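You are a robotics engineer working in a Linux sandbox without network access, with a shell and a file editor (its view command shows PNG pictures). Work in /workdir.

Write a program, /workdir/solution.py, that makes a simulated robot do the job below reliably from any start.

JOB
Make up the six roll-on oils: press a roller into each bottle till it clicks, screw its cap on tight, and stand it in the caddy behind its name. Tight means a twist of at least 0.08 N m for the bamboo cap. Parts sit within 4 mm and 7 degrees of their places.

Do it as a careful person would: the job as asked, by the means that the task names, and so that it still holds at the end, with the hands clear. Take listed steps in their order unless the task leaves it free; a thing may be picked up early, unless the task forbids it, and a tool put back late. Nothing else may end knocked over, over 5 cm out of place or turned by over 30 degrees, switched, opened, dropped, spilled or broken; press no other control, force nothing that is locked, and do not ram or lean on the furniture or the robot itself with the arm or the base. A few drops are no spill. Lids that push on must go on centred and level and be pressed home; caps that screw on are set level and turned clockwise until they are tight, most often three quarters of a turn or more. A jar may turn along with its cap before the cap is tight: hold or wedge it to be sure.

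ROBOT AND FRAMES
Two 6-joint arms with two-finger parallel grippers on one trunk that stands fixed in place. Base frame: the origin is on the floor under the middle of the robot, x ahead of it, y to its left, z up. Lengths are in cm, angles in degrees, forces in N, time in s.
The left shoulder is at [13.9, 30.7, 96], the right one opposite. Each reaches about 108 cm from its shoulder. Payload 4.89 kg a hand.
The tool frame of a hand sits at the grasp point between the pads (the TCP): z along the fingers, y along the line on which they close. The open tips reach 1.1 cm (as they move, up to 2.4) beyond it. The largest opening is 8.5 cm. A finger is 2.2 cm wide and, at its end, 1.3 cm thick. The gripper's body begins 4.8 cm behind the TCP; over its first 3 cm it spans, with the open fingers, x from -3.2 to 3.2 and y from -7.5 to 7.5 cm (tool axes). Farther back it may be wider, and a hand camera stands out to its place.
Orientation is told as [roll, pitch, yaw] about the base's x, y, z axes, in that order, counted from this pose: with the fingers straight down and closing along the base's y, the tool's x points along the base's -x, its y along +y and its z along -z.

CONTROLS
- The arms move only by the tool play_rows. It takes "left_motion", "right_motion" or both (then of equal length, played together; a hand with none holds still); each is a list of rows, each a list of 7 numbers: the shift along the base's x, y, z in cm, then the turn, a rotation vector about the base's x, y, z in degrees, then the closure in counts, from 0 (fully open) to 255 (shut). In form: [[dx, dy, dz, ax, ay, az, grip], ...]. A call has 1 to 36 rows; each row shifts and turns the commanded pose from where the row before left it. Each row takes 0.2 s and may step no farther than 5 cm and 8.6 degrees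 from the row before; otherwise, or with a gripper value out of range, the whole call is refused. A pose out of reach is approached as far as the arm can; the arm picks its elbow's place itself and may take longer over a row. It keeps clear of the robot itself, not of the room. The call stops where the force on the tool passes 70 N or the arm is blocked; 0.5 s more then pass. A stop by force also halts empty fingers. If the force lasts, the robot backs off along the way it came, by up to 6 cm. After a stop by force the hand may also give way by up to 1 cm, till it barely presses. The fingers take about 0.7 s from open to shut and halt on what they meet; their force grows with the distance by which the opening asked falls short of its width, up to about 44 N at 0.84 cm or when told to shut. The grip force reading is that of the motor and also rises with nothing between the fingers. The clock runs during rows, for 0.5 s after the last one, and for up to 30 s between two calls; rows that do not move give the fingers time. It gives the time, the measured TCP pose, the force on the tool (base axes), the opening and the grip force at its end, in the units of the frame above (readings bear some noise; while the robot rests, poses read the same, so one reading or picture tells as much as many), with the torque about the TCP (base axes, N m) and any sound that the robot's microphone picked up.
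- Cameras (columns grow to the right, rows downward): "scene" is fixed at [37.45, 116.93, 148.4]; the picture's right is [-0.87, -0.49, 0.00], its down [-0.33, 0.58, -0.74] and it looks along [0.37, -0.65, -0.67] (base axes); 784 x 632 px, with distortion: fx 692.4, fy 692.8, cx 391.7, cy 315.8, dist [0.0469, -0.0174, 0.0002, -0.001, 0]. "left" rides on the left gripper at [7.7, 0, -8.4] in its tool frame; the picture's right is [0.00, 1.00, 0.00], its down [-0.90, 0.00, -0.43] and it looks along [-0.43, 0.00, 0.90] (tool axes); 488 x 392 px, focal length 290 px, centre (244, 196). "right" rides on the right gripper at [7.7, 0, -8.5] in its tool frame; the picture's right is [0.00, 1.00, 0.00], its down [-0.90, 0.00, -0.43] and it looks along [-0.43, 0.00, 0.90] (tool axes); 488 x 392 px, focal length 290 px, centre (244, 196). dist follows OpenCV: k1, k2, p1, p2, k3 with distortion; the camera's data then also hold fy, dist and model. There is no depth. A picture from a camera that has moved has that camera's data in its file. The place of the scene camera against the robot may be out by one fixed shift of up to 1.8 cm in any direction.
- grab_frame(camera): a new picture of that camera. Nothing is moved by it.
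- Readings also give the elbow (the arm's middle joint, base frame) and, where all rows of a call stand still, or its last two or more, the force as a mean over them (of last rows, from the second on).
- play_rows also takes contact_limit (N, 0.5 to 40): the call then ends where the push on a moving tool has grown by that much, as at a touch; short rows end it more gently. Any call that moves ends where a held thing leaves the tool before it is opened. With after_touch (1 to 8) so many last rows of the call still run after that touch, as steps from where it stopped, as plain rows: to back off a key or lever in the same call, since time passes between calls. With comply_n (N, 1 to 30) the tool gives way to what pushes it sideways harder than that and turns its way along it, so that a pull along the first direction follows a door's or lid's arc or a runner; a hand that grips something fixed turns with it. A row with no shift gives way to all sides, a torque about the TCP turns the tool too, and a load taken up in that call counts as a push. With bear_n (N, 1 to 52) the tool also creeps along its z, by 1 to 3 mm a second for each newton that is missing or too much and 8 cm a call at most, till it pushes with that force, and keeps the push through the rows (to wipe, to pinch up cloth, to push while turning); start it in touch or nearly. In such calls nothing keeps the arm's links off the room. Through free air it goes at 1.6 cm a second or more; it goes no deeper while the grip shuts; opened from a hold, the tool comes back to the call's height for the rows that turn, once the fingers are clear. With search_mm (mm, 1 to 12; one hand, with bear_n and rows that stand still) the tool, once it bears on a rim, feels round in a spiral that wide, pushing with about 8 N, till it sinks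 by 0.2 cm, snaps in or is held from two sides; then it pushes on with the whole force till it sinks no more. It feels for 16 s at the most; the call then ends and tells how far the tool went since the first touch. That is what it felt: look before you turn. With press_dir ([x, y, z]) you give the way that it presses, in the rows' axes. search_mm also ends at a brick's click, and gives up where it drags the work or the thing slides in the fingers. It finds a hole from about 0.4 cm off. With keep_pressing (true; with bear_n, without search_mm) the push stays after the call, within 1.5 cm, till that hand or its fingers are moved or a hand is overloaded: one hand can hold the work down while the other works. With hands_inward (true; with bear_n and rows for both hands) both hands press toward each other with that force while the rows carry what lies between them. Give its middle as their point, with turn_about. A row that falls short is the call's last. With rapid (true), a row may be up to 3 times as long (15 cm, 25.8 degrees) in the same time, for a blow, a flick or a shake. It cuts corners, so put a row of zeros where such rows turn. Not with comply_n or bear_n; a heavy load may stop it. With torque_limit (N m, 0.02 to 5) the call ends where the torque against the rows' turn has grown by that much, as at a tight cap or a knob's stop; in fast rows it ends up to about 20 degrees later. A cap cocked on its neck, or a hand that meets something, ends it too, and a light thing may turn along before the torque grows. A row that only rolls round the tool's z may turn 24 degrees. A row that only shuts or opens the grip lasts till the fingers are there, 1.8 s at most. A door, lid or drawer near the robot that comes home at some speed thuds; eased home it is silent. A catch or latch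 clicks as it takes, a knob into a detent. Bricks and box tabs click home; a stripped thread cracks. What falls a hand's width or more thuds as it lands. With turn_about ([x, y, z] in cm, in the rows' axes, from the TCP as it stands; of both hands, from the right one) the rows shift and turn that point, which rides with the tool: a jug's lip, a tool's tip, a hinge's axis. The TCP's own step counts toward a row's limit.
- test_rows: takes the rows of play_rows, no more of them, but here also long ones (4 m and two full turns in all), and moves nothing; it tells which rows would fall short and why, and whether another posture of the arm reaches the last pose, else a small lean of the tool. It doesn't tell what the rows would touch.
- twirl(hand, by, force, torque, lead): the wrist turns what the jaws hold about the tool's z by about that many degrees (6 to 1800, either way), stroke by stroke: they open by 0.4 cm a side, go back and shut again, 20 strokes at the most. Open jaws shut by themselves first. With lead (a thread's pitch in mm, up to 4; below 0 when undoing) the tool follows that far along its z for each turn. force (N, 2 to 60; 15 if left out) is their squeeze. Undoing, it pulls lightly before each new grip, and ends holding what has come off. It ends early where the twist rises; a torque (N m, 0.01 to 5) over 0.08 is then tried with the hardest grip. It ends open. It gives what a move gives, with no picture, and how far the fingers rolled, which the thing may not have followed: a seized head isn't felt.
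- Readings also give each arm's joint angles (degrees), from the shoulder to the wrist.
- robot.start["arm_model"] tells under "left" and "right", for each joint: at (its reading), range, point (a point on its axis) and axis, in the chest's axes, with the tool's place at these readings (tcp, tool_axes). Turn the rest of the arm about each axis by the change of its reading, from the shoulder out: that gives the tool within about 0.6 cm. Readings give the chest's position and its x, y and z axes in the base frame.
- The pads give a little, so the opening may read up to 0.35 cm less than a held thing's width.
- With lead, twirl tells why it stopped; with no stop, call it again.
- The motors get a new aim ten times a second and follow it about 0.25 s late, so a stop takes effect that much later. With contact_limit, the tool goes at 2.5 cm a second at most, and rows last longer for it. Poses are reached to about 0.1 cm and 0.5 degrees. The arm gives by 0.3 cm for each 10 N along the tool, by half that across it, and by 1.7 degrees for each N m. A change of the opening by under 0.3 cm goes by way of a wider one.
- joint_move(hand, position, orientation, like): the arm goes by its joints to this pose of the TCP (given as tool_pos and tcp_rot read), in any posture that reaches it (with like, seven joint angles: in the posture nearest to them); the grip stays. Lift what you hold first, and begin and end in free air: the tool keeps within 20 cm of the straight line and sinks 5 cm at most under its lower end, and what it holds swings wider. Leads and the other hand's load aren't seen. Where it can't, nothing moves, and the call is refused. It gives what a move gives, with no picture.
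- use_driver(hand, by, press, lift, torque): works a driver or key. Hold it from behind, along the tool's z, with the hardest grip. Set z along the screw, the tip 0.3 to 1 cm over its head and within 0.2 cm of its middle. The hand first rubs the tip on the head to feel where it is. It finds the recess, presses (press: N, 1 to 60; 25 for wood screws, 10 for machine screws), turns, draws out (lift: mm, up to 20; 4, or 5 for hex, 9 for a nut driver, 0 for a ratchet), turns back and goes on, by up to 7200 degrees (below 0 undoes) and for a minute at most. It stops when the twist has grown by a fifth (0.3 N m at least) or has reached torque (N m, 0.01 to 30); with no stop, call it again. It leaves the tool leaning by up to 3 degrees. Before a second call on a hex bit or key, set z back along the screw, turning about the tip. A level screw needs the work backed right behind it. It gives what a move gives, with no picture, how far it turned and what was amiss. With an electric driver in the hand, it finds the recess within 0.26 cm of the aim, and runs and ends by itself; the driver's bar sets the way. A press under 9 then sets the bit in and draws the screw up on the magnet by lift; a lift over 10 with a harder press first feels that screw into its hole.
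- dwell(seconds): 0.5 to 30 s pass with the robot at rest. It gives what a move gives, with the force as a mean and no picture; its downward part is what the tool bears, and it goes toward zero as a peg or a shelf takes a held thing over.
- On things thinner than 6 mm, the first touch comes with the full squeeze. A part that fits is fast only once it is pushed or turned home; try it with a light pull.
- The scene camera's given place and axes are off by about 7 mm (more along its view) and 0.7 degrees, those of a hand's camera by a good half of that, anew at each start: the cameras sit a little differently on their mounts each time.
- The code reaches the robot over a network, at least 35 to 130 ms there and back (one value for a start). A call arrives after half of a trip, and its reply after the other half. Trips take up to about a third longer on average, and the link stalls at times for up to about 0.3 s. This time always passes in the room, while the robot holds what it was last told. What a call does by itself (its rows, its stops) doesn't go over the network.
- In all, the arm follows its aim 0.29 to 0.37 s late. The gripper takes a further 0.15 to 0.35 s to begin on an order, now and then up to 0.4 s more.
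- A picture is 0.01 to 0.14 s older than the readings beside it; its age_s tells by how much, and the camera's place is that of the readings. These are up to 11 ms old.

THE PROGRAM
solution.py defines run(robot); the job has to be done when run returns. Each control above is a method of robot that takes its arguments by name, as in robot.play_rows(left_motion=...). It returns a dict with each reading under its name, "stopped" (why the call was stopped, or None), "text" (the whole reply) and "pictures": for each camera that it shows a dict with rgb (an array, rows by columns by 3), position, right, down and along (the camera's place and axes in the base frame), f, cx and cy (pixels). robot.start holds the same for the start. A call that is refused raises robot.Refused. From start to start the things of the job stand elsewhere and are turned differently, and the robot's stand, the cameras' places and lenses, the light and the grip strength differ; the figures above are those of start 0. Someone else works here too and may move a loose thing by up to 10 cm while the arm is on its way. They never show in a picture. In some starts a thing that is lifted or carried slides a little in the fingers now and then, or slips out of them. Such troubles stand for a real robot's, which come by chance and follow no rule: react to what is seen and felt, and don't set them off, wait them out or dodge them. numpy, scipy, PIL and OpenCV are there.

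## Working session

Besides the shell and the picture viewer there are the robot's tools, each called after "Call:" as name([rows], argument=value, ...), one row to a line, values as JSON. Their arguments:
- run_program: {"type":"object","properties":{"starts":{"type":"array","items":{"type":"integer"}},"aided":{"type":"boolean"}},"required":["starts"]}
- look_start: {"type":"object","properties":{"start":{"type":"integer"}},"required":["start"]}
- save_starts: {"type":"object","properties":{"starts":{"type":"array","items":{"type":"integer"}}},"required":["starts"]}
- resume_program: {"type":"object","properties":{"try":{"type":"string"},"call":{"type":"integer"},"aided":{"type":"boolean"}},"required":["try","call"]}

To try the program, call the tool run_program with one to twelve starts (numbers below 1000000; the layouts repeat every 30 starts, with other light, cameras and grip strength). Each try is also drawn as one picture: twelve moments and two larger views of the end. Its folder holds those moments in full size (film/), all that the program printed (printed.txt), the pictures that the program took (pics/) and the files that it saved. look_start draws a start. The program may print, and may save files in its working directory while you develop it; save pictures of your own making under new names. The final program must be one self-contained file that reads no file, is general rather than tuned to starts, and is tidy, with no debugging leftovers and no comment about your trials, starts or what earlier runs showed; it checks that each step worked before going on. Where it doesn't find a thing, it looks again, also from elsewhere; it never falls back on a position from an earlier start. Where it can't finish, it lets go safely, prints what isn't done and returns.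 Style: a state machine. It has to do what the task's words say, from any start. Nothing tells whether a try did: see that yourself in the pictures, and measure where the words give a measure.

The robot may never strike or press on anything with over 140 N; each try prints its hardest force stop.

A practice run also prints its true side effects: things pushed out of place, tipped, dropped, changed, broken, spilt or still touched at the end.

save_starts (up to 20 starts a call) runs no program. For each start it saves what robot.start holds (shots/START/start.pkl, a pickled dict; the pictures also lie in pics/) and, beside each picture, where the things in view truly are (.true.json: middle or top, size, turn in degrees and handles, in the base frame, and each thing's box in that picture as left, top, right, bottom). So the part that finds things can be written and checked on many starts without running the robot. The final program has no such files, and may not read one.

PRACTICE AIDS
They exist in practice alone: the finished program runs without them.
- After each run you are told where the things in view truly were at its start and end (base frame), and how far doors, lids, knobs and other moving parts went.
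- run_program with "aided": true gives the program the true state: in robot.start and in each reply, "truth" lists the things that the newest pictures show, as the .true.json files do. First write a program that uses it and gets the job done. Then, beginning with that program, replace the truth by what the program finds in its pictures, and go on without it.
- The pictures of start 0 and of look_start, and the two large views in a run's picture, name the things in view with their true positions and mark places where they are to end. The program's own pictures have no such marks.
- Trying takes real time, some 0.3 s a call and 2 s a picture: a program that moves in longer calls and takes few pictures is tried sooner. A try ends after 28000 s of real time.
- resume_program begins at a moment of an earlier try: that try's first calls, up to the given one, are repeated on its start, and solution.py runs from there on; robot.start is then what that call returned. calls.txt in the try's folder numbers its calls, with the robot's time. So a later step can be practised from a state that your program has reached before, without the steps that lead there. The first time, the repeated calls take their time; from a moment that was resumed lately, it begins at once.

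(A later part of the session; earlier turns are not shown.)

```bash
cd /workdir && cat src/b_vision.py
```

```text
# ------------------------------------------------------------------------------------------ vision

# Mean and spread of red over green, green over blue and lightness: log ratios, counted from the table's.
COLOURS = {
    "table": ((0.0, 0.0, -0.1), (0.04, 0.04, 0.3)),
    "white": ((0.115, 0.115, -0.1), (0.05, 0.05, 0.45)),
    "wood": ((0.3, 0.56, -0.4), (0.07, 0.13, 0.6)),
    "walnut": ((0.48, 0.38, -0.9), (0.08, 0.08, 0.35)),
    "glass": ((0.23, 0.07, -1.5), (0.3, 0.18, 0.55)),
    "red": ((1.2, 0.18, -0.6), (0.25, 0.15, 0.5)),
    "orange": ((0.7, 1.0, -0.4), (0.14, 0.35, 0.6)),
    "yellow": ((0.3, 1.45, -0.4), (0.1, 0.33, 0.6)),
    "green": ((-0.5, 0.72, -0.6), (0.2, 0.2, 0.6)),
    "blue": ((-0.35, -0.55, -0.6), (0.16, 0.18, 0.6)),
    "purple": ((0.52, -0.62, -0.4), (0.18, 0.18, 0.6)),
}

# How well an outline must fit to be believed, and how well an upright one must for no other pose to be tried.
FAIR_FIT = {"roller": 0.45, "cap": 0.4, "bottle": 0.35, "oil": 0.35, "caddy": 0.4}
SURE_FIT = {"roller": 0.76, "cap": 0.68, "bottle": 0.52, "oil": 0.55}


def camera_pose(picture, mount):
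    """Place and axes of the hand camera, set right by the error of its mount."""
    u, _, v = np.linalg.svd(np.array([picture["right"], picture["down"], picture["along"]]).T)
    axes = u @ v
    return picture["position"] + axes @ mount[:3], axes @ Rotation.from_rotvec(mount[3:], degrees=True).as_matrix()


def camera_rays(picture, pixels):
    flat = (pixels + 0.5 - [picture["cx"], picture["cy"]]) / picture["f"]
    return np.concatenate([flat, np.ones_like(flat[..., :1])], -1)


def calibrate(pictures):
    """The mount error that makes matched features agree, and the places of these features."""
    sift, features = cv2.SIFT_create(contrastThreshold=0.02), []
    for picture in pictures:
        grey = cv2.cvtColor(picture["rgb"], cv2.COLOR_RGB2GRAY)
        clear = np.full(grey.shape, 255, np.uint8)
        clear[235:, :160] = clear[235:, 328:] = clear[370:] = 0
        keys, descriptors = sift.detectAndCompute(grey, clear)
        if len(keys) > 1:
            features.append((picture, camera_rays(picture, np.array([key.pt for key in keys]) - 0.25), descriptors))
    pairs = [(i, j, features[i][1][best.queryIdx], features[j][1][best.trainIdx])
             for i, j in combinations(range(len(features)), 2)
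             for best, second in cv2.BFMatcher().knnMatch(features[i][2], features[j][2], k=2)
             if best.distance < 0.75 * second.distance]
    first, second, ray_a, ray_b = map(np.array, zip(*pairs))

    def triangulate(mount):
        eyes, axes = map(np.array, zip(*[camera_pose(feature[0], mount) for feature in features]))
        a, b = np.einsum("nij,nj->ni", axes[first], ray_a), np.einsum("nij,nj->ni", axes[second], ray_b)
        base = eyes[second] - eyes[first]
        line_a = np.einsum("nij,ni->nj", axes[first], np.cross(base, b))
        line_b = np.einsum("nij,ni->nj", axes[second], np.cross(base, a))
        miss = (line_a * ray_a).sum(1) / np.sqrt((line_a ** 2 + line_b ** 2)[:, :2].sum(1)) * pictures[0]["f"]
        normal = np.cross(a, b)
        depth = (np.cross(base, b) * normal).sum(1) / ((normal ** 2).sum(1) + 1e-12)
        return miss, depth, eyes[first] + depth[:, None] * a

    mount = np.zeros(6)
    miss, depth, _ = triangulate(mount)
    sound = (np.abs(miss) < 12) & (depth > 8) & (depth < 150)
    for scale in (3.0, 1.0, 0.4):
        mount = least_squares(lambda m: np.r_[triangulate(m)[0][sound], m / 2], mount,
                              loss="cauchy", f_scale=scale).x
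    miss, _, points = triangulate(mount)
    return mount, points[sound & (np.abs(miss) < 1)]


def in_work_area(points):
    x, y = points[..., 0], points[..., 1]
    return (x > WORK_AREA[0]) & (x < WORK_AREA[1]) & (y > WORK_AREA[2]) & (y < WORK_AREA[3])


class View:
    """A picture of the hand camera as one map for each colour; NaN where the given shapes hide the scene."""

    def __init__(self, picture, shapes, mount, table):
        self.eye, self.axes = camera_pose(picture, mount)
        self.focal, self.centre = picture["f"], np.array([picture["cx"], picture["cy"]]) - 0.5
        height, width = picture["rgb"].shape[:2]
        hidden = np.zeros((height, width), np.uint8)
        for shape in shapes:
            cv2.fillConvexPoly(hidden, cv2.convexHull(self.project(shape).astype(np.int32)), 1)
        hidden = cv2.dilate(hidden, np.ones((7, 7))) > 0
        rays = camera_rays(picture, np.stack(np.meshgrid(np.arange(width), np.arange(height)), -1)) @ self.axes.T
        ground = self.eye + rays * (table - self.eye[2]) / np.minimum(rays[..., 2:], -1e-3)
        tint = self.tint(picture["rgb"], in_work_area(ground) & ~hidden)
        cost = np.array([(((tint - mean) / spread) ** 2 + 2 * np.log(spread)).sum(-1)
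                         for mean, spread in np.float32(list(COLOURS.values()))])
        cost[0, picture["rgb"].min(-1) > 245] = np.inf  # glare is never the table
        share = np.exp((cost.min(0) - cost) / 2)
        share /= share.sum(0)
        maps = dict(zip(COLOURS, share))
        wood = cv2.dilate(maps["wood"], cv2.getStructuringElement(cv2.MORPH_CROSS, (3, 3)))
        maps["cap"] = np.maximum(wood, ndimage.binary_erosion(ndimage.binary_fill_holes(wood > 0.5)))
        maps["roller"] = maps["white"]
        maps["bottle"] = maps["oil"] = 1 - maps["table"]
        maps["dark"] = sum(maps[name] for name in OILS + ("glass", "walnut"))
        self.maps = {name: np.where(hidden, np.nan, values) for name, values in maps.items()}

    @staticmethod
    def tint(rgb, area):
        """The colour of each pixel against that of the table nearby, which is the bluest large surface."""
        red, green, blue = np.log(cv2.GaussianBlur(rgb.astype(np.float32), (0, 0), 0.7) + 6).transpose(2, 0, 1)
        values = np.dstack([red - green, green - blue, (red + green + blue) / 3])
        sample = values[area if area.any() else ~area]
        sample = sample[sample[:, 2] > np.median(sample[:, 2]) - 0.5]
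        warmth = sample[:, 0] + sample[:, 1]
        table = np.median(sample[np.abs(warmth - np.percentile(warmth, 25)) < 0.1], 0)
        for limit, reach in ((0.1, 5), (0.06, 2)):
            tint = values - table
            bare = area & (np.abs(tint[..., :2]).max(-1) < limit) & (tint[..., 2] > -0.5)
            sums = np.dstack([values, np.ones_like(red)]) * bare[..., None]
            sums = cv2.resize(sums, None, fx=0.125, fy=0.125, interpolation=cv2.INTER_AREA)
            sums = cv2.resize(cv2.GaussianBlur(sums, (0, 0), reach), red.shape[::-1])
            table = (sums[..., :3] + 0.01 * table) / (sums[..., 3:] + 0.01)
        return values - table

    def project(self, points):
        local = (points - self.eye) @ self.axes
        return local[..., :2] / np.maximum(local[..., 2:], 0.1) * self.focal + self.centre

    def sample(self, name, points):
        pixels = np.moveaxis(self.project(points)[..., ::-1], -1, 0)
        return ndimage.map_coordinates(self.maps[name], pixels, order=1, cval=np.nan)

    def sees(self, part):
        return np.isfinite(self.sample("table", part.surface())).mean() > 0.9

    def outline(self, pieces, name, blur):
        """How well the outline of these pieces follows the edge of a colour, from -1 to 1."""
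        shapes = [self.project(piece) for piece in pieces]
        sigma = blur * self.focal / np.linalg.norm(pieces[0][0] - self.eye)
        every = np.vstack(shapes)
        low = np.maximum(every.min(0) - 2.5 * sigma, 0).astype(int)
        high = np.maximum(every.max(0) + 2.5 * sigma + 2, 0).astype(int)
        patch = self.maps[name][low[1]:high[1], low[0]:high[0]]
        if not patch.size:
            return 0.0
        mask = np.zeros((2 * patch.shape[0], 2 * patch.shape[1]), np.uint8)
        for shape in shapes:
            corners = np.round((shape - low + 0.25) * 32).astype(np.int32)
            cv2.fillConvexPoly(mask, cv2.convexHull(corners), 255, cv2.LINE_8, 4)
        mask = cv2.resize(mask, patch.shape[::-1], interpolation=cv2.INTER_AREA).astype(np.float32)
        weight = mask - cv2.GaussianBlur(mask, (0, 0), sigma)
        return np.nansum(weight * (patch - 0.5)) / (np.abs(weight).sum() / 2 + 1)


def average(values, axis=None, least=1):
    """The mean of the values that aren't NaN; zero where there are too few."""
    count = np.isfinite(values).sum(axis)
    return np.nansum(values, axis) / np.maximum(count, 1) * (count >= least)


def vote(views, name, points, least=2):
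    """The share of the views that show a colour at each point."""
    return average(np.array([view.sample(name, points) for view in views]), 0, least)


def is_absent(part, views):
    """Whether the views show the bare table where the part should hide it."""
    core = part.rings([(LENGTH[part.kind] * share, 0.3) for share in (0.35, 0.5, 0.65)], 6)
    return average(np.array([view.sample("table", core) for view in views]), least=12) > 0.4


def shows_cap(oil, views):
    return vote(views, "cap", oil.rings([(LENGTH["oil"] - 1.2, 0.4)], 6), 1).mean() > 0.5


def outline_score(part, views, blur):
    pieces = part.pieces()
    outlines = [(pieces, part.kind)] + [(pieces[1:], "cap")] * (part.kind == "oil")
    return np.mean([view.outline(*outline, blur) for view in views for outline in outlines])


def fit_part(part, views, steps, levels, blur=0.25):
    """Shift and turn a part (steps in x, y, z, bearing and tilt) till its outline fits the views best."""
    def posed(pose):
        return replace(part, middle=pose[:3], axis=turn(Z, pose[3]) @ turn(Y, pose[4]) @ Z)

    start = [*part.middle, bearing(part.axis), part.tilt]
    pose, fit = climb(lambda pose: outline_score(posed(pose), views, blur), start, steps, levels)
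    return posed(pose), fit


def best_fit(fits):
    return max(fits, key=lambda fit: fit[1])


def label_colour(part, views):
    """The colour of a bottle's label, or "" where none shows."""
    heights = np.linspace(2.2, 4.8, 4)
    points = part.rings([(height, RADIUS[part.kind]) for height in heights])
    normals = (points - np.repeat(part.at(heights), len(points) // len(heights), 0)) / RADIUS[part.kind]
    facing = np.array([np.maximum(normals @ unit(view.eye - part.middle), 0) ** 2 for view in views])
    shares = {colour: np.array([view.sample(colour, points) for view in views]) for colour in OILS}
    colour = max(OILS, key=lambda name: np.nansum(shares[name] * facing))
    return colour if np.nansum(shares[colour] * facing) > 0.15 * facing[np.isfinite(shares[colour])].sum() else ""


def wooden_end_up(part, views):
    """A cap looks the same either way round but for its end faces, of which the top alone is wooden."""
    evidence = 0.0
    for view, (height, sign) in product(views, ((0, -1), (LENGTH[part.kind], 1))):
        facing = sign * part.axis @ unit(view.eye - part.at(height))
        if facing > 0.2:
            evidence += sign * facing * average(view.sample("wood", part.rings([(height, 0.4)], 8)) - 0.5)
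    return part if evidence >= 0 else replace(part, axis=-part.axis)


def fit_caddy(caddy, views, free_height):
    """Lay the six name plates onto their colours. Gives the caddy and how well they fit."""
    half_long, half_wide = np.array(NAME_SIZE) / 2
    ends, sides = lattice((-1, 1), np.linspace(-0.6, 0.6, 4)), lattice(np.linspace(-1.9, 1.9, 5), (-1, 1))
    offsets = np.linspace(-0.88, 0.88, 18)
    along, across = np.array([np.vstack([ends * [half_long + offset, 1], sides * [1, half_wide + offset]])
                              for offset in offsets]).T

    def posed(pose):
        return replace(caddy, top=pose[:3], yaw=pose[3])

    def borders(pose):
        plates = {colour: posed(pose).place(slot(colour) + along, NAME_ROW + across) for colour in OILS}
        return np.array([view.sample(colour, points) for view in views for colour, points in plates.items()])

    pose, fit = np.r_[caddy.top, caddy.yaw], 0.0
    for blur in (1.5, 0.35):
        weights = -np.sign(offsets) * np.exp(-(offsets / blur) ** 2) * np.minimum(np.abs(offsets), 0.3)
        weights /= weights[weights > 0].sum()
        seen = np.isfinite(borders(pose).sum(-1))
        pose, fit = climb(lambda p: average(borders(p)[seen] @ weights, least=30), pose,
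                          np.array([0.3, 0.3, 0.15 * free_height, 1.2]) * blur, 4)
    return posed(pose), fit


class Scene:
    """What is known of the table and the things on it."""
    CELL = 0.25

    def __init__(self):
        spans = np.arange(*WORK_AREA[:2], self.CELL), np.arange(*WORK_AREA[2:], self.CELL)
        self.grid = lattice(*spans, [0.0]).reshape(len(spans[0]), len(spans[1]), 3)
        self.table, self.edge = USUAL_TABLE_HEIGHT, WORK_AREA[0]
        self.inland = np.zeros(self.grid.shape[:2])  # how far each cell is from the table's edge
        self.card = np.zeros((0, 3))
        self.caddy = self.board = None
        self.gauged = False  # whether the table's height is known by touch
        self.parts = []  # the loose ones
        self.work = None  # the bottle in the vise
        self.stowed = []  # the colours of the oils in the caddy

    def find_table(self, features):
        """The level that holds most features is the caddy's top, with its lettering."""
        heights = features[in_work_area(features), 2]
        level = max(heights, key=lambda height: (np.abs(heights - height) < 0.3).sum())
        self.table = np.median(heights[np.abs(heights - level) < 0.5]) - CADDY_SIZE[2]

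    def find_card(self, features):
        """The face of the instruction card is the plane that holds most of the high features."""
        high = features[(features[:, 2] > self.table + 4) & (features[:, 1] > WORK_AREA[2])]
        if len(high) < 20:
            return
        terms = np.c_[high[:, 1:], np.ones(len(high))]
        triples = np.random.default_rng(0).integers(len(high), size=(200, 3))
        planes = [np.linalg.lstsq(terms[triple], high[triple, 0], rcond=None)[0] for triple in triples]
        on = max((np.abs(terms @ plane - high[:, 0]) < 0.6 for plane in planes), key=np.sum)
        plane = np.linalg.lstsq(terms[on], high[on, 0], rcond=None)[0]
        left, right = np.percentile(high[on, 1], [1, 99])
        face = lattice(np.arange(left - 5, right + 5), np.arange(self.table, self.table + 34))
        self.card = np.c_[face @ plane[:2] + plane[2], face]

    def shift_up(self, rise):
        self.table, self.card = self.table + rise, self.card + Z * rise
        for block in filter(None, (self.caddy, self.board)):
            block.top = block.top + Z * rise
        self.parts = [replace(part, middle=part.middle + Z * rise, floor=part.floor + rise) for part in self.parts]

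    def plane(self, height):
        return self.grid + Z * (self.table + height)

    def cell(self, point):
        index = np.round((point[:2] - self.grid[0, 0, :2]) / self.CELL).astype(int)
        return tuple(np.clip(index, 0, np.array(self.grid.shape[:2]) - 1))

    def largest_patch(self, votes, smooth):
        """The cells of the largest connected patch of high votes."""
        labels, count = ndimage.label(ndimage.gaussian_filter(votes, smooth / self.CELL) > 0.5)
        return labels == 1 + np.argmax(np.bincount(labels.ravel())[1:]) if count else labels > 0

    def find_block(self, views, name, height):
        votes = vote(views, name, self.plane(height), 1)
        points = self.grid[self.largest_patch(ndimage.grey_opening(votes, 15), 0.3)][:, :2]
        if len(points) * self.CELL ** 2 < 40:
            return None
        (x, y), (length, width), yaw = cv2.minAreaRect(points.astype(np.float32))
        if width > length:
            length, width, yaw = width, length, yaw + 90
        return Block(np.array([x, y, self.table + height]), yaw, (length, width, height))

    def find_fixtures(self, views):
        """Find the table's outline, the board and the caddy. Tells whether the caddy was found."""
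        bare = self.largest_patch(vote(views, "table", self.plane(0), 1), 0.3)
        top = np.zeros(bare.shape, np.uint8)
        cv2.fillConvexPoly(top, cv2.convexHull(np.argwhere(bare)[:, ::-1].astype(np.int32)), 1)
        self.inland = ndimage.distance_transform_edt(np.pad(top, 1))[1:-1, 1:-1] * self.CELL
        self.board = self.find_block(views, "wood", BOARD_HEIGHT)
        block = self.find_block(views, "dark", CADDY_SIZE[2])
        if block is None:
            return False
        guesses = [Block(block.place(along, across), block.yaw + flip, CADDY_SIZE) for flip, along, across
                   in product((0, 180), np.arange(-3, 3.1), np.arange(-2, 2.1, 0.5))]
        plate = lattice(np.linspace(-2.2, 2.2, 5), (-0.8, 0.8)).T
        guess = max(guesses, key=lambda caddy: sum(
            vote(views, colour, caddy.place(slot(colour) + plate[0], NAME_ROW + plate[1]), 1).sum()
            for colour in OILS))
        caddy, fit = fit_caddy(guess, views, not self.gauged)
        if fit < FAIR_FIT["caddy"]:
            return False
        self.caddy, self.table = caddy, caddy.top[2] - CADDY_SIZE[2]
        self.edge = self.grid[top > 0][:, 0].min()
        return True

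    def in_hole(self, colour):
        """An oil as it is to stand in the caddy."""
        oil = standing("oil", self.caddy.place(slot(colour), HOLE_ROW) - Z * HOLE_DEPTH, colour)
        return replace(oil, floor=self.caddy.top[2])

    def things(self):
        return self.parts + [self.in_hole(colour) for colour in self.stowed] + [self.work] * bool(self.work)

    def obstacles(self, parts):
        """Points on the fixtures and on these parts."""
        return np.vstack([self.card] + [thing.surface() for thing in (self.caddy, self.board, *parts) if thing])

    def ground(self, point):
        """The height of what a part at this place would rest on."""
        for block in (self.caddy, self.board):
            if block is not None and block.covers(point):
                return block.top[2]
        return self.table

    def peaks(self, views, kind, area):
        """The places where the views agree on the colour of a kind of part, the best first."""
        name, height, smooth = {"roller": ("roller", 1.0, 0.3), "cap": ("cap", 1.5, 0.6)}.get(kind, ("dark", 2.0, 0.6))
        points = self.plane(height)
        for block in filter(None, (self.caddy, self.board)):
            if kind == "roller":
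                points[block.covers(points), 2] += block.size[2] - 0.4
            elif kind == "cap" or block is self.caddy:
                area = area & ~block.covers(points, 0.3)
        votes = np.zeros(area.shape)
        votes[area] = vote(views, name, points[area]) - vote(views, "table", points[area])
        votes = ndimage.gaussian_filter(np.maximum(votes, 0), smooth / self.CELL)
        tops = (votes == ndimage.maximum_filter(votes, 7)) & (votes > 0.25)
        return points[tops][np.argsort(-votes[tops])]

    def fit_standing(self, kind, point, views):
        ground = self.ground(point)
        feet = [ground]
        if kind == "roller" and self.board and self.board.covers(point):
            feet.append(self.table + BOARD_HOLE_FLOOR)
        guesses = [replace(standing(kind, np.r_[point[:2], foot]), floor=ground) for foot in feet]
        rough, _ = best_fit(fit_part(part, views, (0.4, 0.4, 0, 0, 0), 2, 0.4) for part in guesses)
        return fit_part(rough, views, (0.1, 0.1, 0, 0, 0), 3)

    def fit_fallen(self, kind, point, views):
        """A part may lie on its side or lean on something; a roller may also rest on its ball and its rim."""
        ground = self.ground(point)
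        rests = [(90, RADIUS[kind])] + [(135, 0.9)] * (kind == "roller")
        shifts = np.linspace(-0.25, 0.25, 5) * LENGTH[kind]
        guesses = [Part(kind, np.r_[point[:2], ground + height] + heading(yaw) * shift,
                        turn(Z, yaw) @ turn(Y, tilt) @ Z, floor=ground)
                   for (tilt, height), yaw, shift in product(rests, range(0, 360, 15), shifts)]
        guesses.sort(key=lambda part: -outline_score(part, views[:2], 0.4))
        guesses = guesses[:4] + [replace(part, axis=part.axis * [-1, -1, 1]) for part in guesses[:2]]
        rough, _ = best_fit(fit_part(part, views, (0.3, 0.3, 0, 8, 0), 2) for part in guesses)
        lying, lying_fit = fit_part(rough, views, (0.1, 0.1, 0, 4, 0), 3)
        leaning, leaning_fit = fit_part(lying, views, (0.2, 0.2, 0.2, 4, 6), 3)
        return best_fit([(lying, lying_fit - 0.03), (leaning, leaning_fit - 0.13)])

    def best_views(self, part, views):
        """Up to four near views of a part; those with a known thing in the way are taken only to make up two."""
        views = sorted((view for view in views if view.sees(part)), key=lambda view: apart(view.eye, part.middle))
        offsets = self.obstacles(self.things()) - part.middle
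        free = []
        for view in views:
            sight = unit(view.eye - part.middle)
            ahead = offsets[offsets @ sight > 1.5]
            if np.linalg.norm(np.cross(ahead, sight), axis=1).min(initial=9) > RADIUS[part.kind]:
                free.append(view)
        return free[:4] if len(free) > 1 else (free + [view for view in views if view not in free])[:2]

    def identify(self, kinds, point, views):
        """The part of one of these kinds that the views show near a point, if they show one."""
        views = self.best_views(standing(kinds[0], np.r_[point[:2], self.ground(point)]), views)
        if len(views) < 2:
            return None
        part, fit = best_fit(self.fit_standing(kind, point, views) for kind in kinds)
        if part.kind == "roller" and fit < FAIR_FIT["roller"] - 0.1:
            return None
        if fit < SURE_FIT[part.kind]:
            part, fit = best_fit([(part, fit)] + [self.fit_fallen(kind, point, views) for kind in kinds])
        if fit < FAIR_FIT[part.kind] or is_absent(part, views):
            return None
        if part.kind == "cap":
            return wooden_end_up(part, views)
        if part.kind == "roller":
            return part
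        part.colour = label_colour(part, views)
        return part if part.colour else None

    def detect(self, views, area, any_capped):
        """Add the loose parts that the views show in an area to the known ones."""
        for kinds in (("bottle", "oil") if any_capped else ("bottle",), ("cap",), ("roller",)):
            for point in self.peaks(views, kinds[0], area & (self.inland > 1.2)):
                things = self.things()
                if any(thing.distance(point) < RADIUS[thing.kind] + 0.4 for thing in things):
                    continue
                part = self.identify(kinds, point, views)
                if part and not any(thing.overlaps(part) or thing.colour == part.colour != "" for thing in things):
                    self.parts.append(part)
```

```bash
cd /workdir && for i in 0 1 2 3 4 5 6 7 8 9; do echo "--- $i"; grep -v '^  #' runs/011_start$i/log.txt | grep -E "TABLE|screw|MISHAP" | cut -c1-200; done
```

```text
--- 0
TABLE 73.968 [ 0.02 -0.23 -0.99  0.01  0.08 -0.36]
== screw_cap call 92 red ('cap', '', array([82.08, 21.77, 75.52]))
screw 811.469 0.13 0.662
!! MISHAP screw_cap Mishap("the cap didn't take its thread")
== screw_cap call 215 red ('cap', '', array([82.8 , 29.13, 75.52]))
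screw 811.777 0.12 0.602
!! MISHAP screw_cap Mishap("the cap didn't take its thread")
== screw_cap call 342 red ('cap', '', array([82.9 , 28.95, 75.52]))
screw 792.686 0.17 0.552
== screw_cap call 443 purple ('cap', '', array([71.6 , 38.08, 75.52]))
screw 809.235 0.16 0.762
== screw_cap call 550 green ('cap', '', array([72.82, 29.1 , 75.52]))
screw 766.291 0.16 0.612
== screw_cap call 649 yellow ('cap', '', array([67.53, 43.08, 75.52]))
screw 772.548 0.17 0.792
!! MISHAP seat_cap Mishap("the cap doesn't go onto the neck")
--- 1
TABLE 73.958 [0.03 0.1  0.31 0.29 0.42 0.15]
== screw_cap call 95 red ('cap', '', array([86.48, 27.82, 75.51]))
screw 847.846 0.26 0.752
== screw_cap call 214 yellow ('cap', '', array([77.85, 30.38, 75.51]))
screw 837.841 0.15 0.682
== screw_cap call 334 orange ('cap', '', array([88.15, 13.43, 75.51]))
screw 758.931 0.19 0.682
== screw_cap call 427 green ('cap', '', array([74.7 , 13.15, 75.51]))
screw 839.202 0.11 0.702
!! MISHAP screw_cap Mishap("the cap didn't take its thread")
== screw_cap call 554 green ('cap', '', array([79.98, 23.03, 75.51]))
screw 855.991 0.16 0.802
== screw_cap call 661 blue ('cap', '', array([70.05, 39.4 , 75.51]))
screw 775.715 0.16 0.642
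== screw_cap call 763 purple ('cap', '', array([68.7 , 29.77, 75.51]))
screw 783.534 0.19 0.692
--- 2
TABLE 73.988 [ 0.04 -0.22  0.35 -0.24  0.17 -0.09]
== screw_cap call 95 green ('cap', '', array([94.35, 25.68, 75.54]))
screw 759.758 0.16 0.552
== screw_cap call 193 yellow ('cap', '', array([75.43, 28.13, 75.54]))
screw 806.266 0.15 0.592
== screw_cap call 308 red ('cap', '', array([66.1 , 26.53, 75.54]))
screw 812.567 0.12 0.672
!! MISHAP screw_cap Mishap("the cap didn't take its thread")
--- 3
TABLE 73.968 [ 0.21  0.09  0.   -0.05 -0.01  0.12]
== screw_cap call 96 purple ('cap', '', array([77.27, 30.8 , 75.52]))
screw 735.063 0.19 0.712
== screw_cap call 195 yellow ('cap', '', array([80.53, 25.3 , 75.52]))
screw 836.533 0.06 0.652
!! MISHAP screw_cap Mishap("the cap didn't take its thread")
== screw_cap call 320 yellow ('cap', '', array([76.9 , 29.02, 75.52]))
screw 738.662 0.17 0.662
!! MISHAP clamp Mishap('the bottle is no longer in the fingers')
== screw_cap call 461 green ('cap', '', array([85.4 , 18.33, 75.52]))
screw 791.471 0.21 0.772
== screw_cap call 577 red ('cap', '', array([68.4 , 30.35, 75.52]))
screw 856.576 0.11 0.712
!! MISHAP screw_cap Mishap("the cap didn't take its thread")
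--- 4
TABLE 73.968 [-0.09 -0.17  0.08 -0.17  0.18 -0.46]
== screw_cap call 98 yellow ('cap', '', array([82.88, 37.05, 75.52]))
screw 745.468 0.25 0.592
== screw_cap call 196 red ('cap', '', array([78.7 , 20.  , 75.52]))
screw 746.483 0.29 0.682
!! MISHAP stow Mishap("the oil doesn't go into its hole")
!! MISHAP seat_cap Mishap("the cap doesn't go onto the neck")
== screw_cap call 496 purple ('cap', '', array([77.08, 25.95, 75.52]))
screw 814.763 0.16 0.602
== screw_cap call 604 blue ('cap', '', array([71.45, 41.52, 75.52]))
screw 744.926 0.26 0.602
== screw_cap call 697 green ('cap', '', array([67.  , 20.43, 75.52]))
screw 832.665 0.14 0.672
!! MISHAP screw_cap Mishap("the cap didn't take its thread")
== screw_cap call 823 green ('cap', '', array([73.95, 23.02, 75.52]))
screw 736.599 0.19 0.632
== screw_cap call 917 orange ('cap', '', array([65.6 , 29.68, 75.52]))
screw 798.218 0.13 0.552
!! MISHAP screw_cap Mishap("the cap didn't take its thread")
--- 5
TABLE 73.958 [ 0.04  0.25 -0.2   0.06  0.01 -0.15]
== screw_cap call 93 purple ('cap', '', array([91.3 , 29.1 , 75.51]))
screw 741.544 0.18 0.712
== screw_cap call 184 red ('cap', '', array([75.8 , 35.92, 75.51]))
screw 825.886 0.13 0.572
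!! MISHAP screw_cap Mishap("the cap didn't take its thread")
!! MISHAP seat_cap Mishap("the left fingers didn't close on a cap")
== screw_cap call 371 red ('cap', '', array([75.95, 35.2 , 75.51]))
screw 798.076 0.16 0.652
== screw_cap call 488 yellow ('cap', '', array([74.65, 16.8 , 75.51]))
screw 769.396 0.18 0.732
!! MISHAP stow Mishap('the oil is no longer in the fingers')
== screw_cap call 683 blue ('cap', '', array([85.32, 12.6 , 75.51]))
screw 773.927 0.16 0.662
== screw_cap call 782 orange ('cap', '', array([71.3 , 24.2 , 75.51]))
screw 849.756 0.2 0.692
== screw_cap call 892 green ('cap', '', array([67.9 , 41.65, 75.51]))
screw 854.869 0.12 0.782
!! MISHAP screw_cap Mishap("the cap didn't take its thread")
--- 6
TABLE 73.968 [-0.28  0.05 -0.72 -0.33  0.07 -0.01]
!! MISHAP seat_cap Mishap("the left fingers didn't close on a cap")
== screw_cap call 153 purple ('cap', '', array([85.7 , 35.58, 75.52]))
screw 1830.634 0.0 1.712
!! MISHAP screw_cap Mishap("the cap didn't take its thread")
== screw_cap call 279 purple ('cap', '', array([86.23, 28.97, 75.52]))
screw 979.913 0.16 0.822
!! MISHAP stow Mishap("the oil doesn't go into its hole")
!! MISHAP stow Mishap("the oil doesn't go into its hole")
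!! MISHAP stow Mishap('there is no room to set a oil down')
!! MISHAP stow Mishap('there is no room to set a oil down')
== screw_cap call 745 red ('cap', '', array([83.6 , 20.03, 75.52]))
screw 1830.185 0.0 1.872
!! MISHAP screw_cap Mishap("the cap didn't take its thread")
--- 7
TABLE 73.968 [-0.04  0.03 -0.62  0.31  0.26 -0.14]
== screw_cap call 97 red ('cap', '', array([76.95, 37.3 , 75.52]))
screw 745.543 0.17 0.612
== screw_cap call 197 yellow ('cap', '', array([74.68, 32.05, 75.52]))
screw 750.571 0.23 0.672
!! MISHAP stow Mishap("the oil doesn't go into its hole")
== screw_cap call 453 purple ('cap', '', array([69.45, 34.38, 75.52]))
screw 751.476 0.23 0.712
== screw_cap call 547 blue ('cap', '', array([66.28, 29.47, 75.52]))
screw 825.087 0.12 0.592
!! MISHAP screw_cap Mishap("the cap didn't take its thread")
!! MISHAP seat_cap Mishap("the cap doesn't go onto the neck")
!! MISHAP seat_cap Mishap("the cap doesn't go onto the neck")
!! MISHAP seat_cap Mishap("the cap doesn't go onto the neck")
== screw_cap call 966 blue ('cap', '', array([74.05, 31.9 , 75.52]))
screw 750.98 0.17 0.762
!! MISHAP stow Mishap("the oil doesn't go into its hole")
== screw_cap call 1191 green ('cap', '', array([80.38, 18.47, 75.52]))
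screw 835.939 0.1 0.612
!! MISHAP screw_cap Mishap("the cap didn't take its thread")
--- 8
TABLE 73.978 [-0.02 -0.16 -0.51  0.28 -0.17 -0.27]
== screw_cap call 95 purple ('cap', '', array([85.85, 30.18, 75.53]))
screw 773.64 0.16 0.642
!! MISHAP seat_cap Mishap("the cap doesn't go onto the neck")
!! MISHAP seat_cap Mishap("the cap doesn't go onto the neck")
!! MISHAP seat_cap Mishap("the cap doesn't go onto the neck")
== screw_cap call 480 red ('cap', '', array([76.93, 29.02, 75.53]))
screw 830.544 0.14 0.672
!! MISHAP screw_cap Mishap("the cap didn't take its thread")
== screw_cap call 609 red ('cap', '', array([76.88, 29.05, 75.53]))
screw 768.986 0.17 0.632
== screw_cap call 708 yellow ('cap', '', array([86.17, 22.4 , 75.53]))
screw 745.493 0.16 0.632
== screw_cap call 824 orange ('cap', '', array([67.83, 21.05, 75.53]))
screw 777.285 0.16 0.702
!! MISHAP stow Mishap("the oil doesn't go into its hole")
== screw_cap call 1055 blue ('cap', '', array([64.2 , 37.62, 75.53]))
screw 818.459 0.04 0.672
!! MISHAP screw_cap Mishap("the cap didn't take its thread")
== screw_cap call 1180 blue ('cap', '', array([73.97, 26.1 , 75.53]))
screw 824.024 0.13 0.662
!! MISHAP screw_cap Mishap("the cap didn't take its thread")
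--- 9
TABLE 73.968 [ 0.52 -0.11  0.77 -0.34  0.16 -0.04]
== screw_cap call 139 yellow ('cap', '', array([84.25, 33.  , 75.52]))
screw 799.627 0.15 0.632
!! MISHAP stow Mishap('the oil is no longer in the fingers')
== screw_cap call 349 red ('cap', '', array([83.8 , 24.35, 75.52]))
screw 806.669 0.12 0.662
!! MISHAP screw_cap Mishap("the cap didn't take its thread")
== screw_cap call 474 red ('cap', '', array([85.97, 28.93, 75.52]))
screw 798.844 0.13 0.662
!! MISHAP screw_cap Mishap("the cap didn't take its thread")
== screw_cap call 599 red ('cap', '', array([85.95, 29.05, 75.52]))
screw 791.416 0.17 0.662
== screw_cap call 718 purple ('cap', '', array([72.42, 39.38, 75.52]))
screw 805.835 0.15 0.712
== screw_cap call 839 blue ('cap', '', array([68.62, 35.45, 75.52]))
screw 796.395 0.06 0.692
!! MISHAP screw_cap Mishap("the cap didn't take its thread")
== screw_cap call 965 blue ('cap', '', array([76.88, 47.07, 75.52]))
screw 807.568 0.12 0.642
!! MISHAP screw_cap Mishap("the cap didn't take its thread")
== screw_cap call 1087 blue ('cap', '', array([76.98, 46.95, 75.52]))
screw 762.272 0.2 0.672
== screw_cap call 1183 orange ('cap', '', array([71.9 , 15.47, 75.52]))
screw 733.61 0.17 0.612
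!! MISHAP seat_cap Mishap("the cap doesn't go onto the neck")
== screw_cap call 1358 green ('cap', '', array([73.98, 29.05, 75.52]))
screw 781.501 0.19 0.592
```

```bash
cd /workdir && sed -n '/== screw_cap call 92/,/MISHAP/p' runs/011_start0/log.txt | cut -c1-280 | head -50
```

```text
== screw_cap call 92 red ('cap', '', array([82.08, 21.77, 75.52]))
  #93 t237.5 l 22r [63.84, 20.03, 93.6] [0.1, 0.2, 144.1] F [-0.2, 0.4, 0.5] Tz 0.05 w 3.71 0.0  
  #94 t239.2 l 1r [63.84, 20.02, 93.6] [0.1, 0.2, 144.0] F [-0.2, 0.0, -0.1] Tz 0.0 w 3.54 0.0  
  #95 t244.2 l 21r [63.8, 19.96, 84.42] [-0.1, -0.3, 144.0] F [0.2, -0.7, -1.1] Tz 0.01 w 3.54 0.0 {'contact_limit': 4} 
  #96 t245.5 l 2r [63.9, 20.02, 84.64] [-0.1, -0.3, 144.1] F [0.7, -0.2, 0.6] Tz 0.0 w 3.62 0.1  
  #97 t246.9 l 1r [63.89, 20.0, 84.64] [-0.1, -0.3, 144.1] F [-0.3, -0.8, -0.5] Tz -0.03 w 2.54 25.4  
  #98 t250.8 l 14r [63.87, 20.0, 84.37] [0.0, -0.3, -161.4] F [0.7, -0.8, 2.4] Tz 0.03 w 2.54 25.5 {'bear_n': 4, 'torque_limit': 0.2} 
  #99 t252.2 l 1r [63.87, 20.04, 84.23] [0.0, -0.3, -161.1] F [-1.3, -0.3, 0.4] Tz 0.01 w 3.61 0.1  
  #100 t255.9 l 14r [63.87, 20.02, 84.15] [0.2, -0.3, 144.3] F [0.6, -0.3, -0.5] Tz -0.01 w 3.61 0.0  
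  #101 t257.1 l 2r [63.89, 20.0, 84.33] [0.2, -0.3, 144.2] F [-0.5, 1.0, -0.5] Tz 0.03 w 3.61 0.1  
  #102 t258.7 l 1r [63.88, 19.99, 84.34] [-0.1, -0.2, 144.2] F [0.9, 0.3, 0.9] Tz -0.02 w 2.6 26.1  
  #103 t262.6 l 14r [63.9, 19.96, 84.09] [-0.1, -0.3, -160.8] F [0.2, 0.4, 3.0] Tz 0.03 w 2.6 25.5 {'bear_n': 4, 'torque_limit': 0.2} 
  #104 t264.5 l 1r [63.92, 19.96, 84.0] [0.0, -0.3, -160.4] F [0.6, -0.7, 0.1] Tz 0.0 w 3.61 0.0  
  #105 t268.1 l 14r [63.91, 19.99, 84.02] [-0.3, -0.2, 144.5] F [1.2, -1.0, 0.3] Tz -0.02 w 3.61 0.0  
  #106 t269.7 l 1r [63.9, 19.99, 84.03] [-0.3, -0.2, 144.5] F [-0.4, -0.6, -0.5] Tz 0.02 w 2.61 25.2  
  #107 t271.9 l 14r [64.0, 20.03, 83.91] [-0.1, -0.3, 24.5] F [1.7, 0.3, 0.8] Tz 0.01 w 2.61 25.8 {'bear_n': 4, 'torque_limit': 0.2} ['stopped in row 7 (left hand): the torque grew by the amount asked; the commanded pose is now the measured one']
  #108 t273.7 l 5r [63.95, 20.01, 83.91] [-0.1, -0.4, 20.3] F [2.9, 1.5, 0.6] Tz 0.11 w 2.61 24.8  
  #109 t275.2 l 1r [63.93, 19.99, 83.89] [-0.1, -0.4, 19.8] F [0.4, 0.1, -0.3] Tz -0.01 w 3.61 0.0  
  #110 t277.2 l 6r [63.93, 20.0, 83.91] [-0.1, -0.4, 143.8] F [-0.2, 0.8, -0.1] Tz 0.0 w 3.61 0.1  
  #111 t278.6 l 1r [63.9, 19.96, 83.91] [-0.2, -0.3, 143.8] F [-1.4, 0.2, 0.1] Tz 0.02 w 2.53 21.4  
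  #112 t279.8 l 14r [63.93, 20.0, 83.9] [0.0, -0.3, 123.8] F [-1.8, 1.1, 0.5] Tz -0.05 w 2.53 21.1 {'bear_n': 4, 'torque_limit': 0.2} ['stopped in row 3 (left hand): the torque grew by the amount asked; the commanded pose is now the measured one']
  #113 t281.6 l 5r [63.96, 19.95, 83.89] [0.1, -0.5, 115.2] F [-1.0, 2.7, 0.6] Tz 0.14 w 2.53 20.4  
  #114 t283.5 l 1r [63.96, 19.95, 83.89] [0.1, -0.5, 114.7] F [0.6, -0.6, -0.6] Tz 0.03 w 3.65 0.0  
  #115 t284.7 l 2r [63.97, 19.95, 83.89] [0.1, -0.5, 143.8] F [-0.5, 0.0, -1.0] Tz 0.01 w 3.65 0.0  
  #116 t285.9 l 2r [63.97, 19.95, 83.89] [0.1, -0.5, 143.7] F [0.1, 0.6, 0.6] Tz 0.0 w 3.65 0.0  
  #117 t287.2 l 2r [63.87, 19.99, 84.06] [0.1, -0.5, 143.7] F [-1.1, 0.2, 0.3] Tz -0.01 w 3.65 0.0  
  #118 t288.8 l 1r [63.88, 20.01, 84.05] [0.1, -0.5, 143.7] F [-0.5, 0.4, 0.4] Tz -0.01 w 2.52 21.9  
  #119 t289.9 l 14r [63.89, 20.03, 83.98] [-0.1, -0.6, 128.0] F [0.0, 0.4, -0.3] Tz -0.03 w 2.58 22.7 {'bear_n': 4, 'torque_limit': 0.2} ['stopped in row 3 (left hand): the torque grew by the amount asked; the commanded pose is now the measured one']
  #120 t291.7 l 5r [63.91, 20.04, 83.98] [0.0, -0.5, 121.8] F [-0.8, 0.2, 0.0] Tz 0.07 w 2.58 22.2  
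  #121 t293.2 l 1r [63.91, 20.04, 83.98] [0.0, -0.5, 121.3] F [-0.3, -0.3, 0.3] Tz -0.03 w 3.59 0.0  
  #122 t294.4 l 2r [63.94, 19.99, 83.97] [0.0, -0.5, 143.9] F [-0.9, -0.4, -0.3] Tz -0.01 w 3.59 0.1  
  #123 t296.0 l 1r [63.94, 19.98, 83.97] [0.1, -0.5, 143.9] F [-0.5, -0.9, 0.6] Tz 0.01 w 2.51 21.0  
  #124 t297.2 l 14r [63.92, 19.97, 83.92] [0.0, -0.5, 126.8] F [0.1, -0.7, -0.7] Tz -0.09 w 2.58 22.6 {'bear_n': 4, 'torque_limit': 0.2} ['stopped in row 3 (left hand): the torque grew by the amount asked; the commanded pose is now the measured one']
  #125 t299.0 l 5r [63.94, 19.96, 83.91] [-0.1, -0.5, 118.0] F [0.6, -0.6, 0.2] Tz 0.13 w 2.58 22.7  
  #126 t300.4 l 1r [63.94, 19.96, 83.91] [-0.1, -0.5, 118.0] F [-0.3, 0.2, -0.6] Tz -0.01 w 3.58 0.1  
  #127 t301.6 l 2r [63.94, 19.96, 83.91] [0.0, -0.5, 143.9] F [-0.4, -0.3, -0.4] Tz 0.01 w 3.58 0.1  
screw 811.469 0.13 0.662
  #128 t305.4 l 14r [63.88, 19.98, 83.94] [0.2, -0.6, -160.9] F [-0.1, -0.1, 0.1] Tz -0.02 w 3.58 0.0  
  #129 t307.0 l 1r [63.89, 19.94, 83.96] [0.3, -0.5, -160.8] F [1.2, -0.3, 0.2] Tz 0.01 w 2.52 44.0  
  #130 t310.9 l 14r [63.88, 19.99, 84.22] [0.3, -0.5, 144.6] F [0.0, -0.8, 3.8] Tz -0.03 w 2.52 43.4 {'bear_n': 2} 
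  #131 t312.3 l 1r [63.9, 19.98, 84.12] [0.3, -0.5, 144.2] F [-0.5, 0.3, -0.6] Tz 0.01 w 3.65 0.1  
  #132 t316.0 l 14r [63.96, 19.91, 84.11] [0.1, -0.6, -160.9] F [1.0, -0.1, 0.2] Tz -0.01 w 3.65 0.0  
  #133 t317.6 l 1r [63.97, 19.9, 84.13] [0.1, -0.5, -160.9] F [0.7, -0.2, 0.2] Tz 0.01 w 2.56 43.8  
  #134 t321.5 l 14r [63.96, 19.94, 84.36] [0.1, -0.5, 144.5] F [-0.1, -0.9, 4.2] Tz -0.01 w 2.56 43.5 {'bear_n': 2} 
  #135 t322.9 l 1r [63.93, 19.95, 84.23] [0.1, -0.5, 144.2] F [-0.2, -1.0, 0.0] Tz -0.03 w 3.66 0.0  
  #136 t326.5 l 14r [63.91, 19.93, 84.21] [-0.1, -0.6, -160.7] F [0.4, 0.5, 0.3] Tz 0.01 w 3.66 0.1  
  #137 t327.9 l 1r [63.92, 19.91, 84.23] [0.0, -0.6, -160.7] F [0.5, -1.1, 0.2] Tz 0.04 w 2.59 43.8  
  #138 t331.8 l 14r [63.98, 19.9, 84.33] [0.0, -0.5, 144.3] F [0.3, 0.1, 0.7] Tz 0.0 w 2.59 44.0 {'bear_n': 2} 
!! MISHAP screw_cap Mishap("the cap didn't take its thread")
```

```bash
cd /workdir && for i in 0 1 2 3 4 5 6 7 8 9; do grep -A1 "torque grew" runs/011_start$i/log.txt | grep -o "Tz [-0-9.]* w [0-9.]* [0-9.]*" | paste - - ; done | awk '{printf "%s/%s(%s,%s)  ", $2,$7,$4,$5} END{print ""}'; for i in 0 1 2 3 4 5 6 7 8 9; do echo "--- $i"; grep -E "^FEEL cap" runs/011_start$i/log.txt | awk '{printf "%s ", $3} END{print ""}'; done
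```

```text
0.01/0.11(2.61,25.8)  -0.05/0.14(2.53,21.1)  -0.03/0.07(2.58,22.7)  -0.09/0.13(2.58,22.6)  -0.06/0.14(2.56,23.0)  -0.04/0.1(2.52,24.7)  -0.07/0.15(2.53,22.1)  -0.03/0.12(2.51,21.8)  -0.01/0.13(2.56,25.0)  -0.09/0.13(2.62,23.0)  -0.11/0.17(2.58,26.0)  -0.06/0.12(2.52,23.4)  -0.09/0.14(2.61,24.5)  -0.01/0.11(2.51,21.7)  -0.04/0.16(2.53,21.8)  -0.04/0.12(2.56,25.2)  -0.1/0.16(2.53,24.4)  -0.04/0.13(2.57,22.9)  -0.1/0.17(2.62,25.9)  -0.06/0.14(2.57,21.8)  -0.09/0.1(2.56,20.0)  -0.14/0.26(2.58,20.2)  -0.1/0.15(2.61,20.8)  -0.02/0.14(2.58,20.1)  -0.02/0.14(2.55,21.3)  -0.08/0.15(2.59,22.2)  -0.12/0.19(2.61,20.8)  -0.11/0.13(2.6,20.5)  -0.12/0.14(2.62,20.7)  -0.06/0.14(2.56,21.1)  -0.07/0.11(2.58,21.1)  -0.02/0.09(2.5,19.8)  -0.12/0.12(2.58,20.1)  -0.08/0.14(2.56,20.7)  -0.12/0.16(2.59,20.7)  -0.12/0.13(2.6,21.9)  -0.1/0.16(2.6,20.1)  -0.08/0.12(2.56,19.9)  -0.1/0.19(2.63,22.7)  -0.14/0.15(2.62,24.7)  -0.09/0.16(2.62,26.1)  -0.04/0.11(2.57,25.6)  -0.09/0.15(2.61,24.4)  -0.08/0.13(2.52,29.3)  -0.11/0.15(2.52,22.6)  -0.08/0.11(2.6,25.7)  -0.07/0.15(2.52,23.1)  -0.04/0.13(2.61,31.7)  -0.14/0.12(2.6,24.9)  -0.11/0.19(2.59,26.6)  -0.06/0.06(2.56,24.1)  -0.03/0.09(2.57,25.7)  -0.06/0.12(2.52,24.5)  0.01/0.06(2.55,25.5)  -0.1/0.17(2.62,25.9)  -0.01/0.12(2.58,23.6)  -0.13/0.21(2.6,24.5)  -0.13/0.15(2.58,26.8)  -0.11/0.08(2.58,24.5)  -0.12/0.11(2.56,24.4)  -0.12/0.11(2.59,24.6)  -0.1/0.25(2.6,26.0)  -0.14/0.29(2.6,26.0)  -0.12/0.14(2.56,25.4)  -0.04/0.14(2.55,25.5)  -0.01/0.13(2.57,22.0)  -0.12/0.16(2.59,28.2)  -0.12/0.26(2.59,26.0)  -0.06/0.13(2.57,23.6)  -0.13/0.13(2.62,25.3)  -0.09/0.12(2.57,25.2)  -0.11/0.14(2.58,25.6)  -0.12/0.19(2.51,23.9)  -0.08/0.13(2.54,23.4)  -0.03/0.13(2.6,26.8)  -0.1/0.15(2.57,23.3)  -0.11/0.13(2.59,23.5)  -0.12/0.18(2.57,22.6)  -0.06/0.1(2.57,20.6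)  -0.03/0.11(2.52,20.6)  -0.07/0.12(2.51,21.0)  -0.08/0.13(2.55,21.1)  -0.03/0.11(2.56,22.4)  -0.09/0.12(2.61,21.4)  -0.07/0.16(2.5,20.1)  -0.05/0.06(2.59,23.0)  -0.09/0.18(2.55,22.5)  -0.11/0.15(2.58,20.2)  -0.07/0.16(2.59,23.3)  -0.04/0.1(2.54,20.8)  -0.13/0.12(2.6,21.2)  -0.06/0.14(2.53,22.6)  -0.14/0.2(2.61,21.8)  -0.03/0.14(2.51,20.2)  -0.1/0.14(2.58,21.2)  -0.03/0.09(2.52,21.3)  -0.12/0.12(2.6,21.9)  -0.15/0.16(2.55,15.7)  -0.15/0.17(2.59,23.2)  -0.12/0.23(2.61,22.6)  -0.12/0.23(2.6,23.2)  -0.11/0.13(2.55,22.4)  0.0/0.07(2.54,23.0)  -0.1/0.12(2.6,25.1)  -0.08/0.12(2.56,22.7)  -0.06/0.17(2.55,22.1)  -0.11/0.11(2.6,24.4)  -0.08/0.12(2.55,22.4)  -0.16/0.15(2.61,22.6)  -0.09/0.1(2.5,21.0)  0.02/0.11(2.52,35.8)  -0.07/0.16(2.58,31.4)  -0.04/0.11(2.56,31.6)  -0.1/0.14(2.59,31.3)  -0.03/0.1(2.53,27.0)  -0.11/0.14(2.54,29.6)  0.0/0.1(2.56,31.5)  -0.12/0.17(2.54,30.1)  0.01/0.16(2.56,31.1)  -0.09/0.09(2.55,30.6)  -0.06/0.16(2.52,30.1)  -0.03/0.12(2.56,29.8)  -0.13/0.14(2.6,31.5)  -0.06/0.14(2.53,29.7)  -0.07/0.04(2.56,33.5)  -0.06/0.13(2.6,31.7)  -0.03/0.11(2.57,25.2)  -0.1/0.12(2.63,25.7)  -0.03/0.13(2.56,31.8)  0.0/0.04(2.52,36.7)  -0.06/0.12(2.62,39.1)  -0.08/0.12(2.57,40.1)  -0.1/0.15(2.54,39.2)  -0.05/0.1(2.51,32.3)  -0.06/0.09(2.56,34.8)  0.01/0.12(2.6,38.3)  -0.04/0.12(2.58,38.1)  -0.09/0.15(2.6,40.5)  -0.03/0.08(2.63,35.1)  -0.1/0.12(2.57,38.3)  -0.06/0.13(2.62,38.4)  -0.01/0.15(2.57,41.0)  -0.03/0.11(2.57,40.5)  -0.07/0.17(2.53,39.2)  -0.04/0.11(2.6,37.1)  -0.07/0.15(2.65,42.8)  -0.03/0.12(2.61,42.2)  -0.09/0.15(2.59,34.5)  -0.08/0.15(2.55,40.6)  -0.05/0.11(2.55,38.2)  -0.07/0.12(2.55,32.4)  -0.01/0.06(2.52,36.3)  -0.06/0.13(2.58,33.9)  0.02/0.1(2.59,41.6)  -0.1/0.13(2.62,42.4)  -0.08/0.12(2.5,39.1)  -0.11/0.15(2.54,41.0)  -0.08/0.2(2.61,41.9)  -0.06/0.17(2.49,40.8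)  0.01/0.11(2.51,33.3)  -0.06/0.11(2.56,41.7)  -0.08/0.19(2.52,39.1)  
--- 0
0.48 -0.01 0.33 -0.0 -0.0 0.33 0.0 0.02 1.33 1.24 1.44 1.49 1.68 -0.01 
--- 1
0.88 -0.33 -0.05 -0.0 0.03 0.35 -0.03 -0.03 
--- 2
0.36 0.39 -0.05 0.02 
--- 3
-0.01 1.27 -0.02 0.01 0.5 0.47 0.41 0.02 
--- 4
0.42 -0.04 1.31 1.38 1.28 1.78 1.66 -0.03 -0.02 0.34 -0.02 0.04 -0.01 0.47 0.02 
--- 5
0.48 -0.03 -0.0 0.5 0.34 -0.03 0.38 0.34 -0.0 
--- 6
-0.02 0.11 0.39 -0.03 0.29 
--- 7
0.34 -0.03 -0.02 0.43 0.0 1.5 1.29 1.39 1.52 1.68 0.0 1.35 1.34 1.47 1.56 1.53 -0.0 1.28 1.42 1.32 1.51 1.6 -0.03 0.01 0.48 0.029 
--- 8
-0.031 1.31 1.31 1.36 1.38 1.54 -0.03 1.32 1.33 1.66 1.41 1.73 -0.01 1.3 1.28 1.39 1.71 1.76 -0.01 0.41 0.02 0.36 0.33 0.38 -0.02 0.02 0.4 -0.01 
--- 9
-0.03 0.34 -0.02 0.37 -0.0 0.0 0.43 -0.04 0.03 0.009 -0.15 -0.03 -0.02 1.28 1.36 1.49 1.46 1.67 -0.02 0.36 
```

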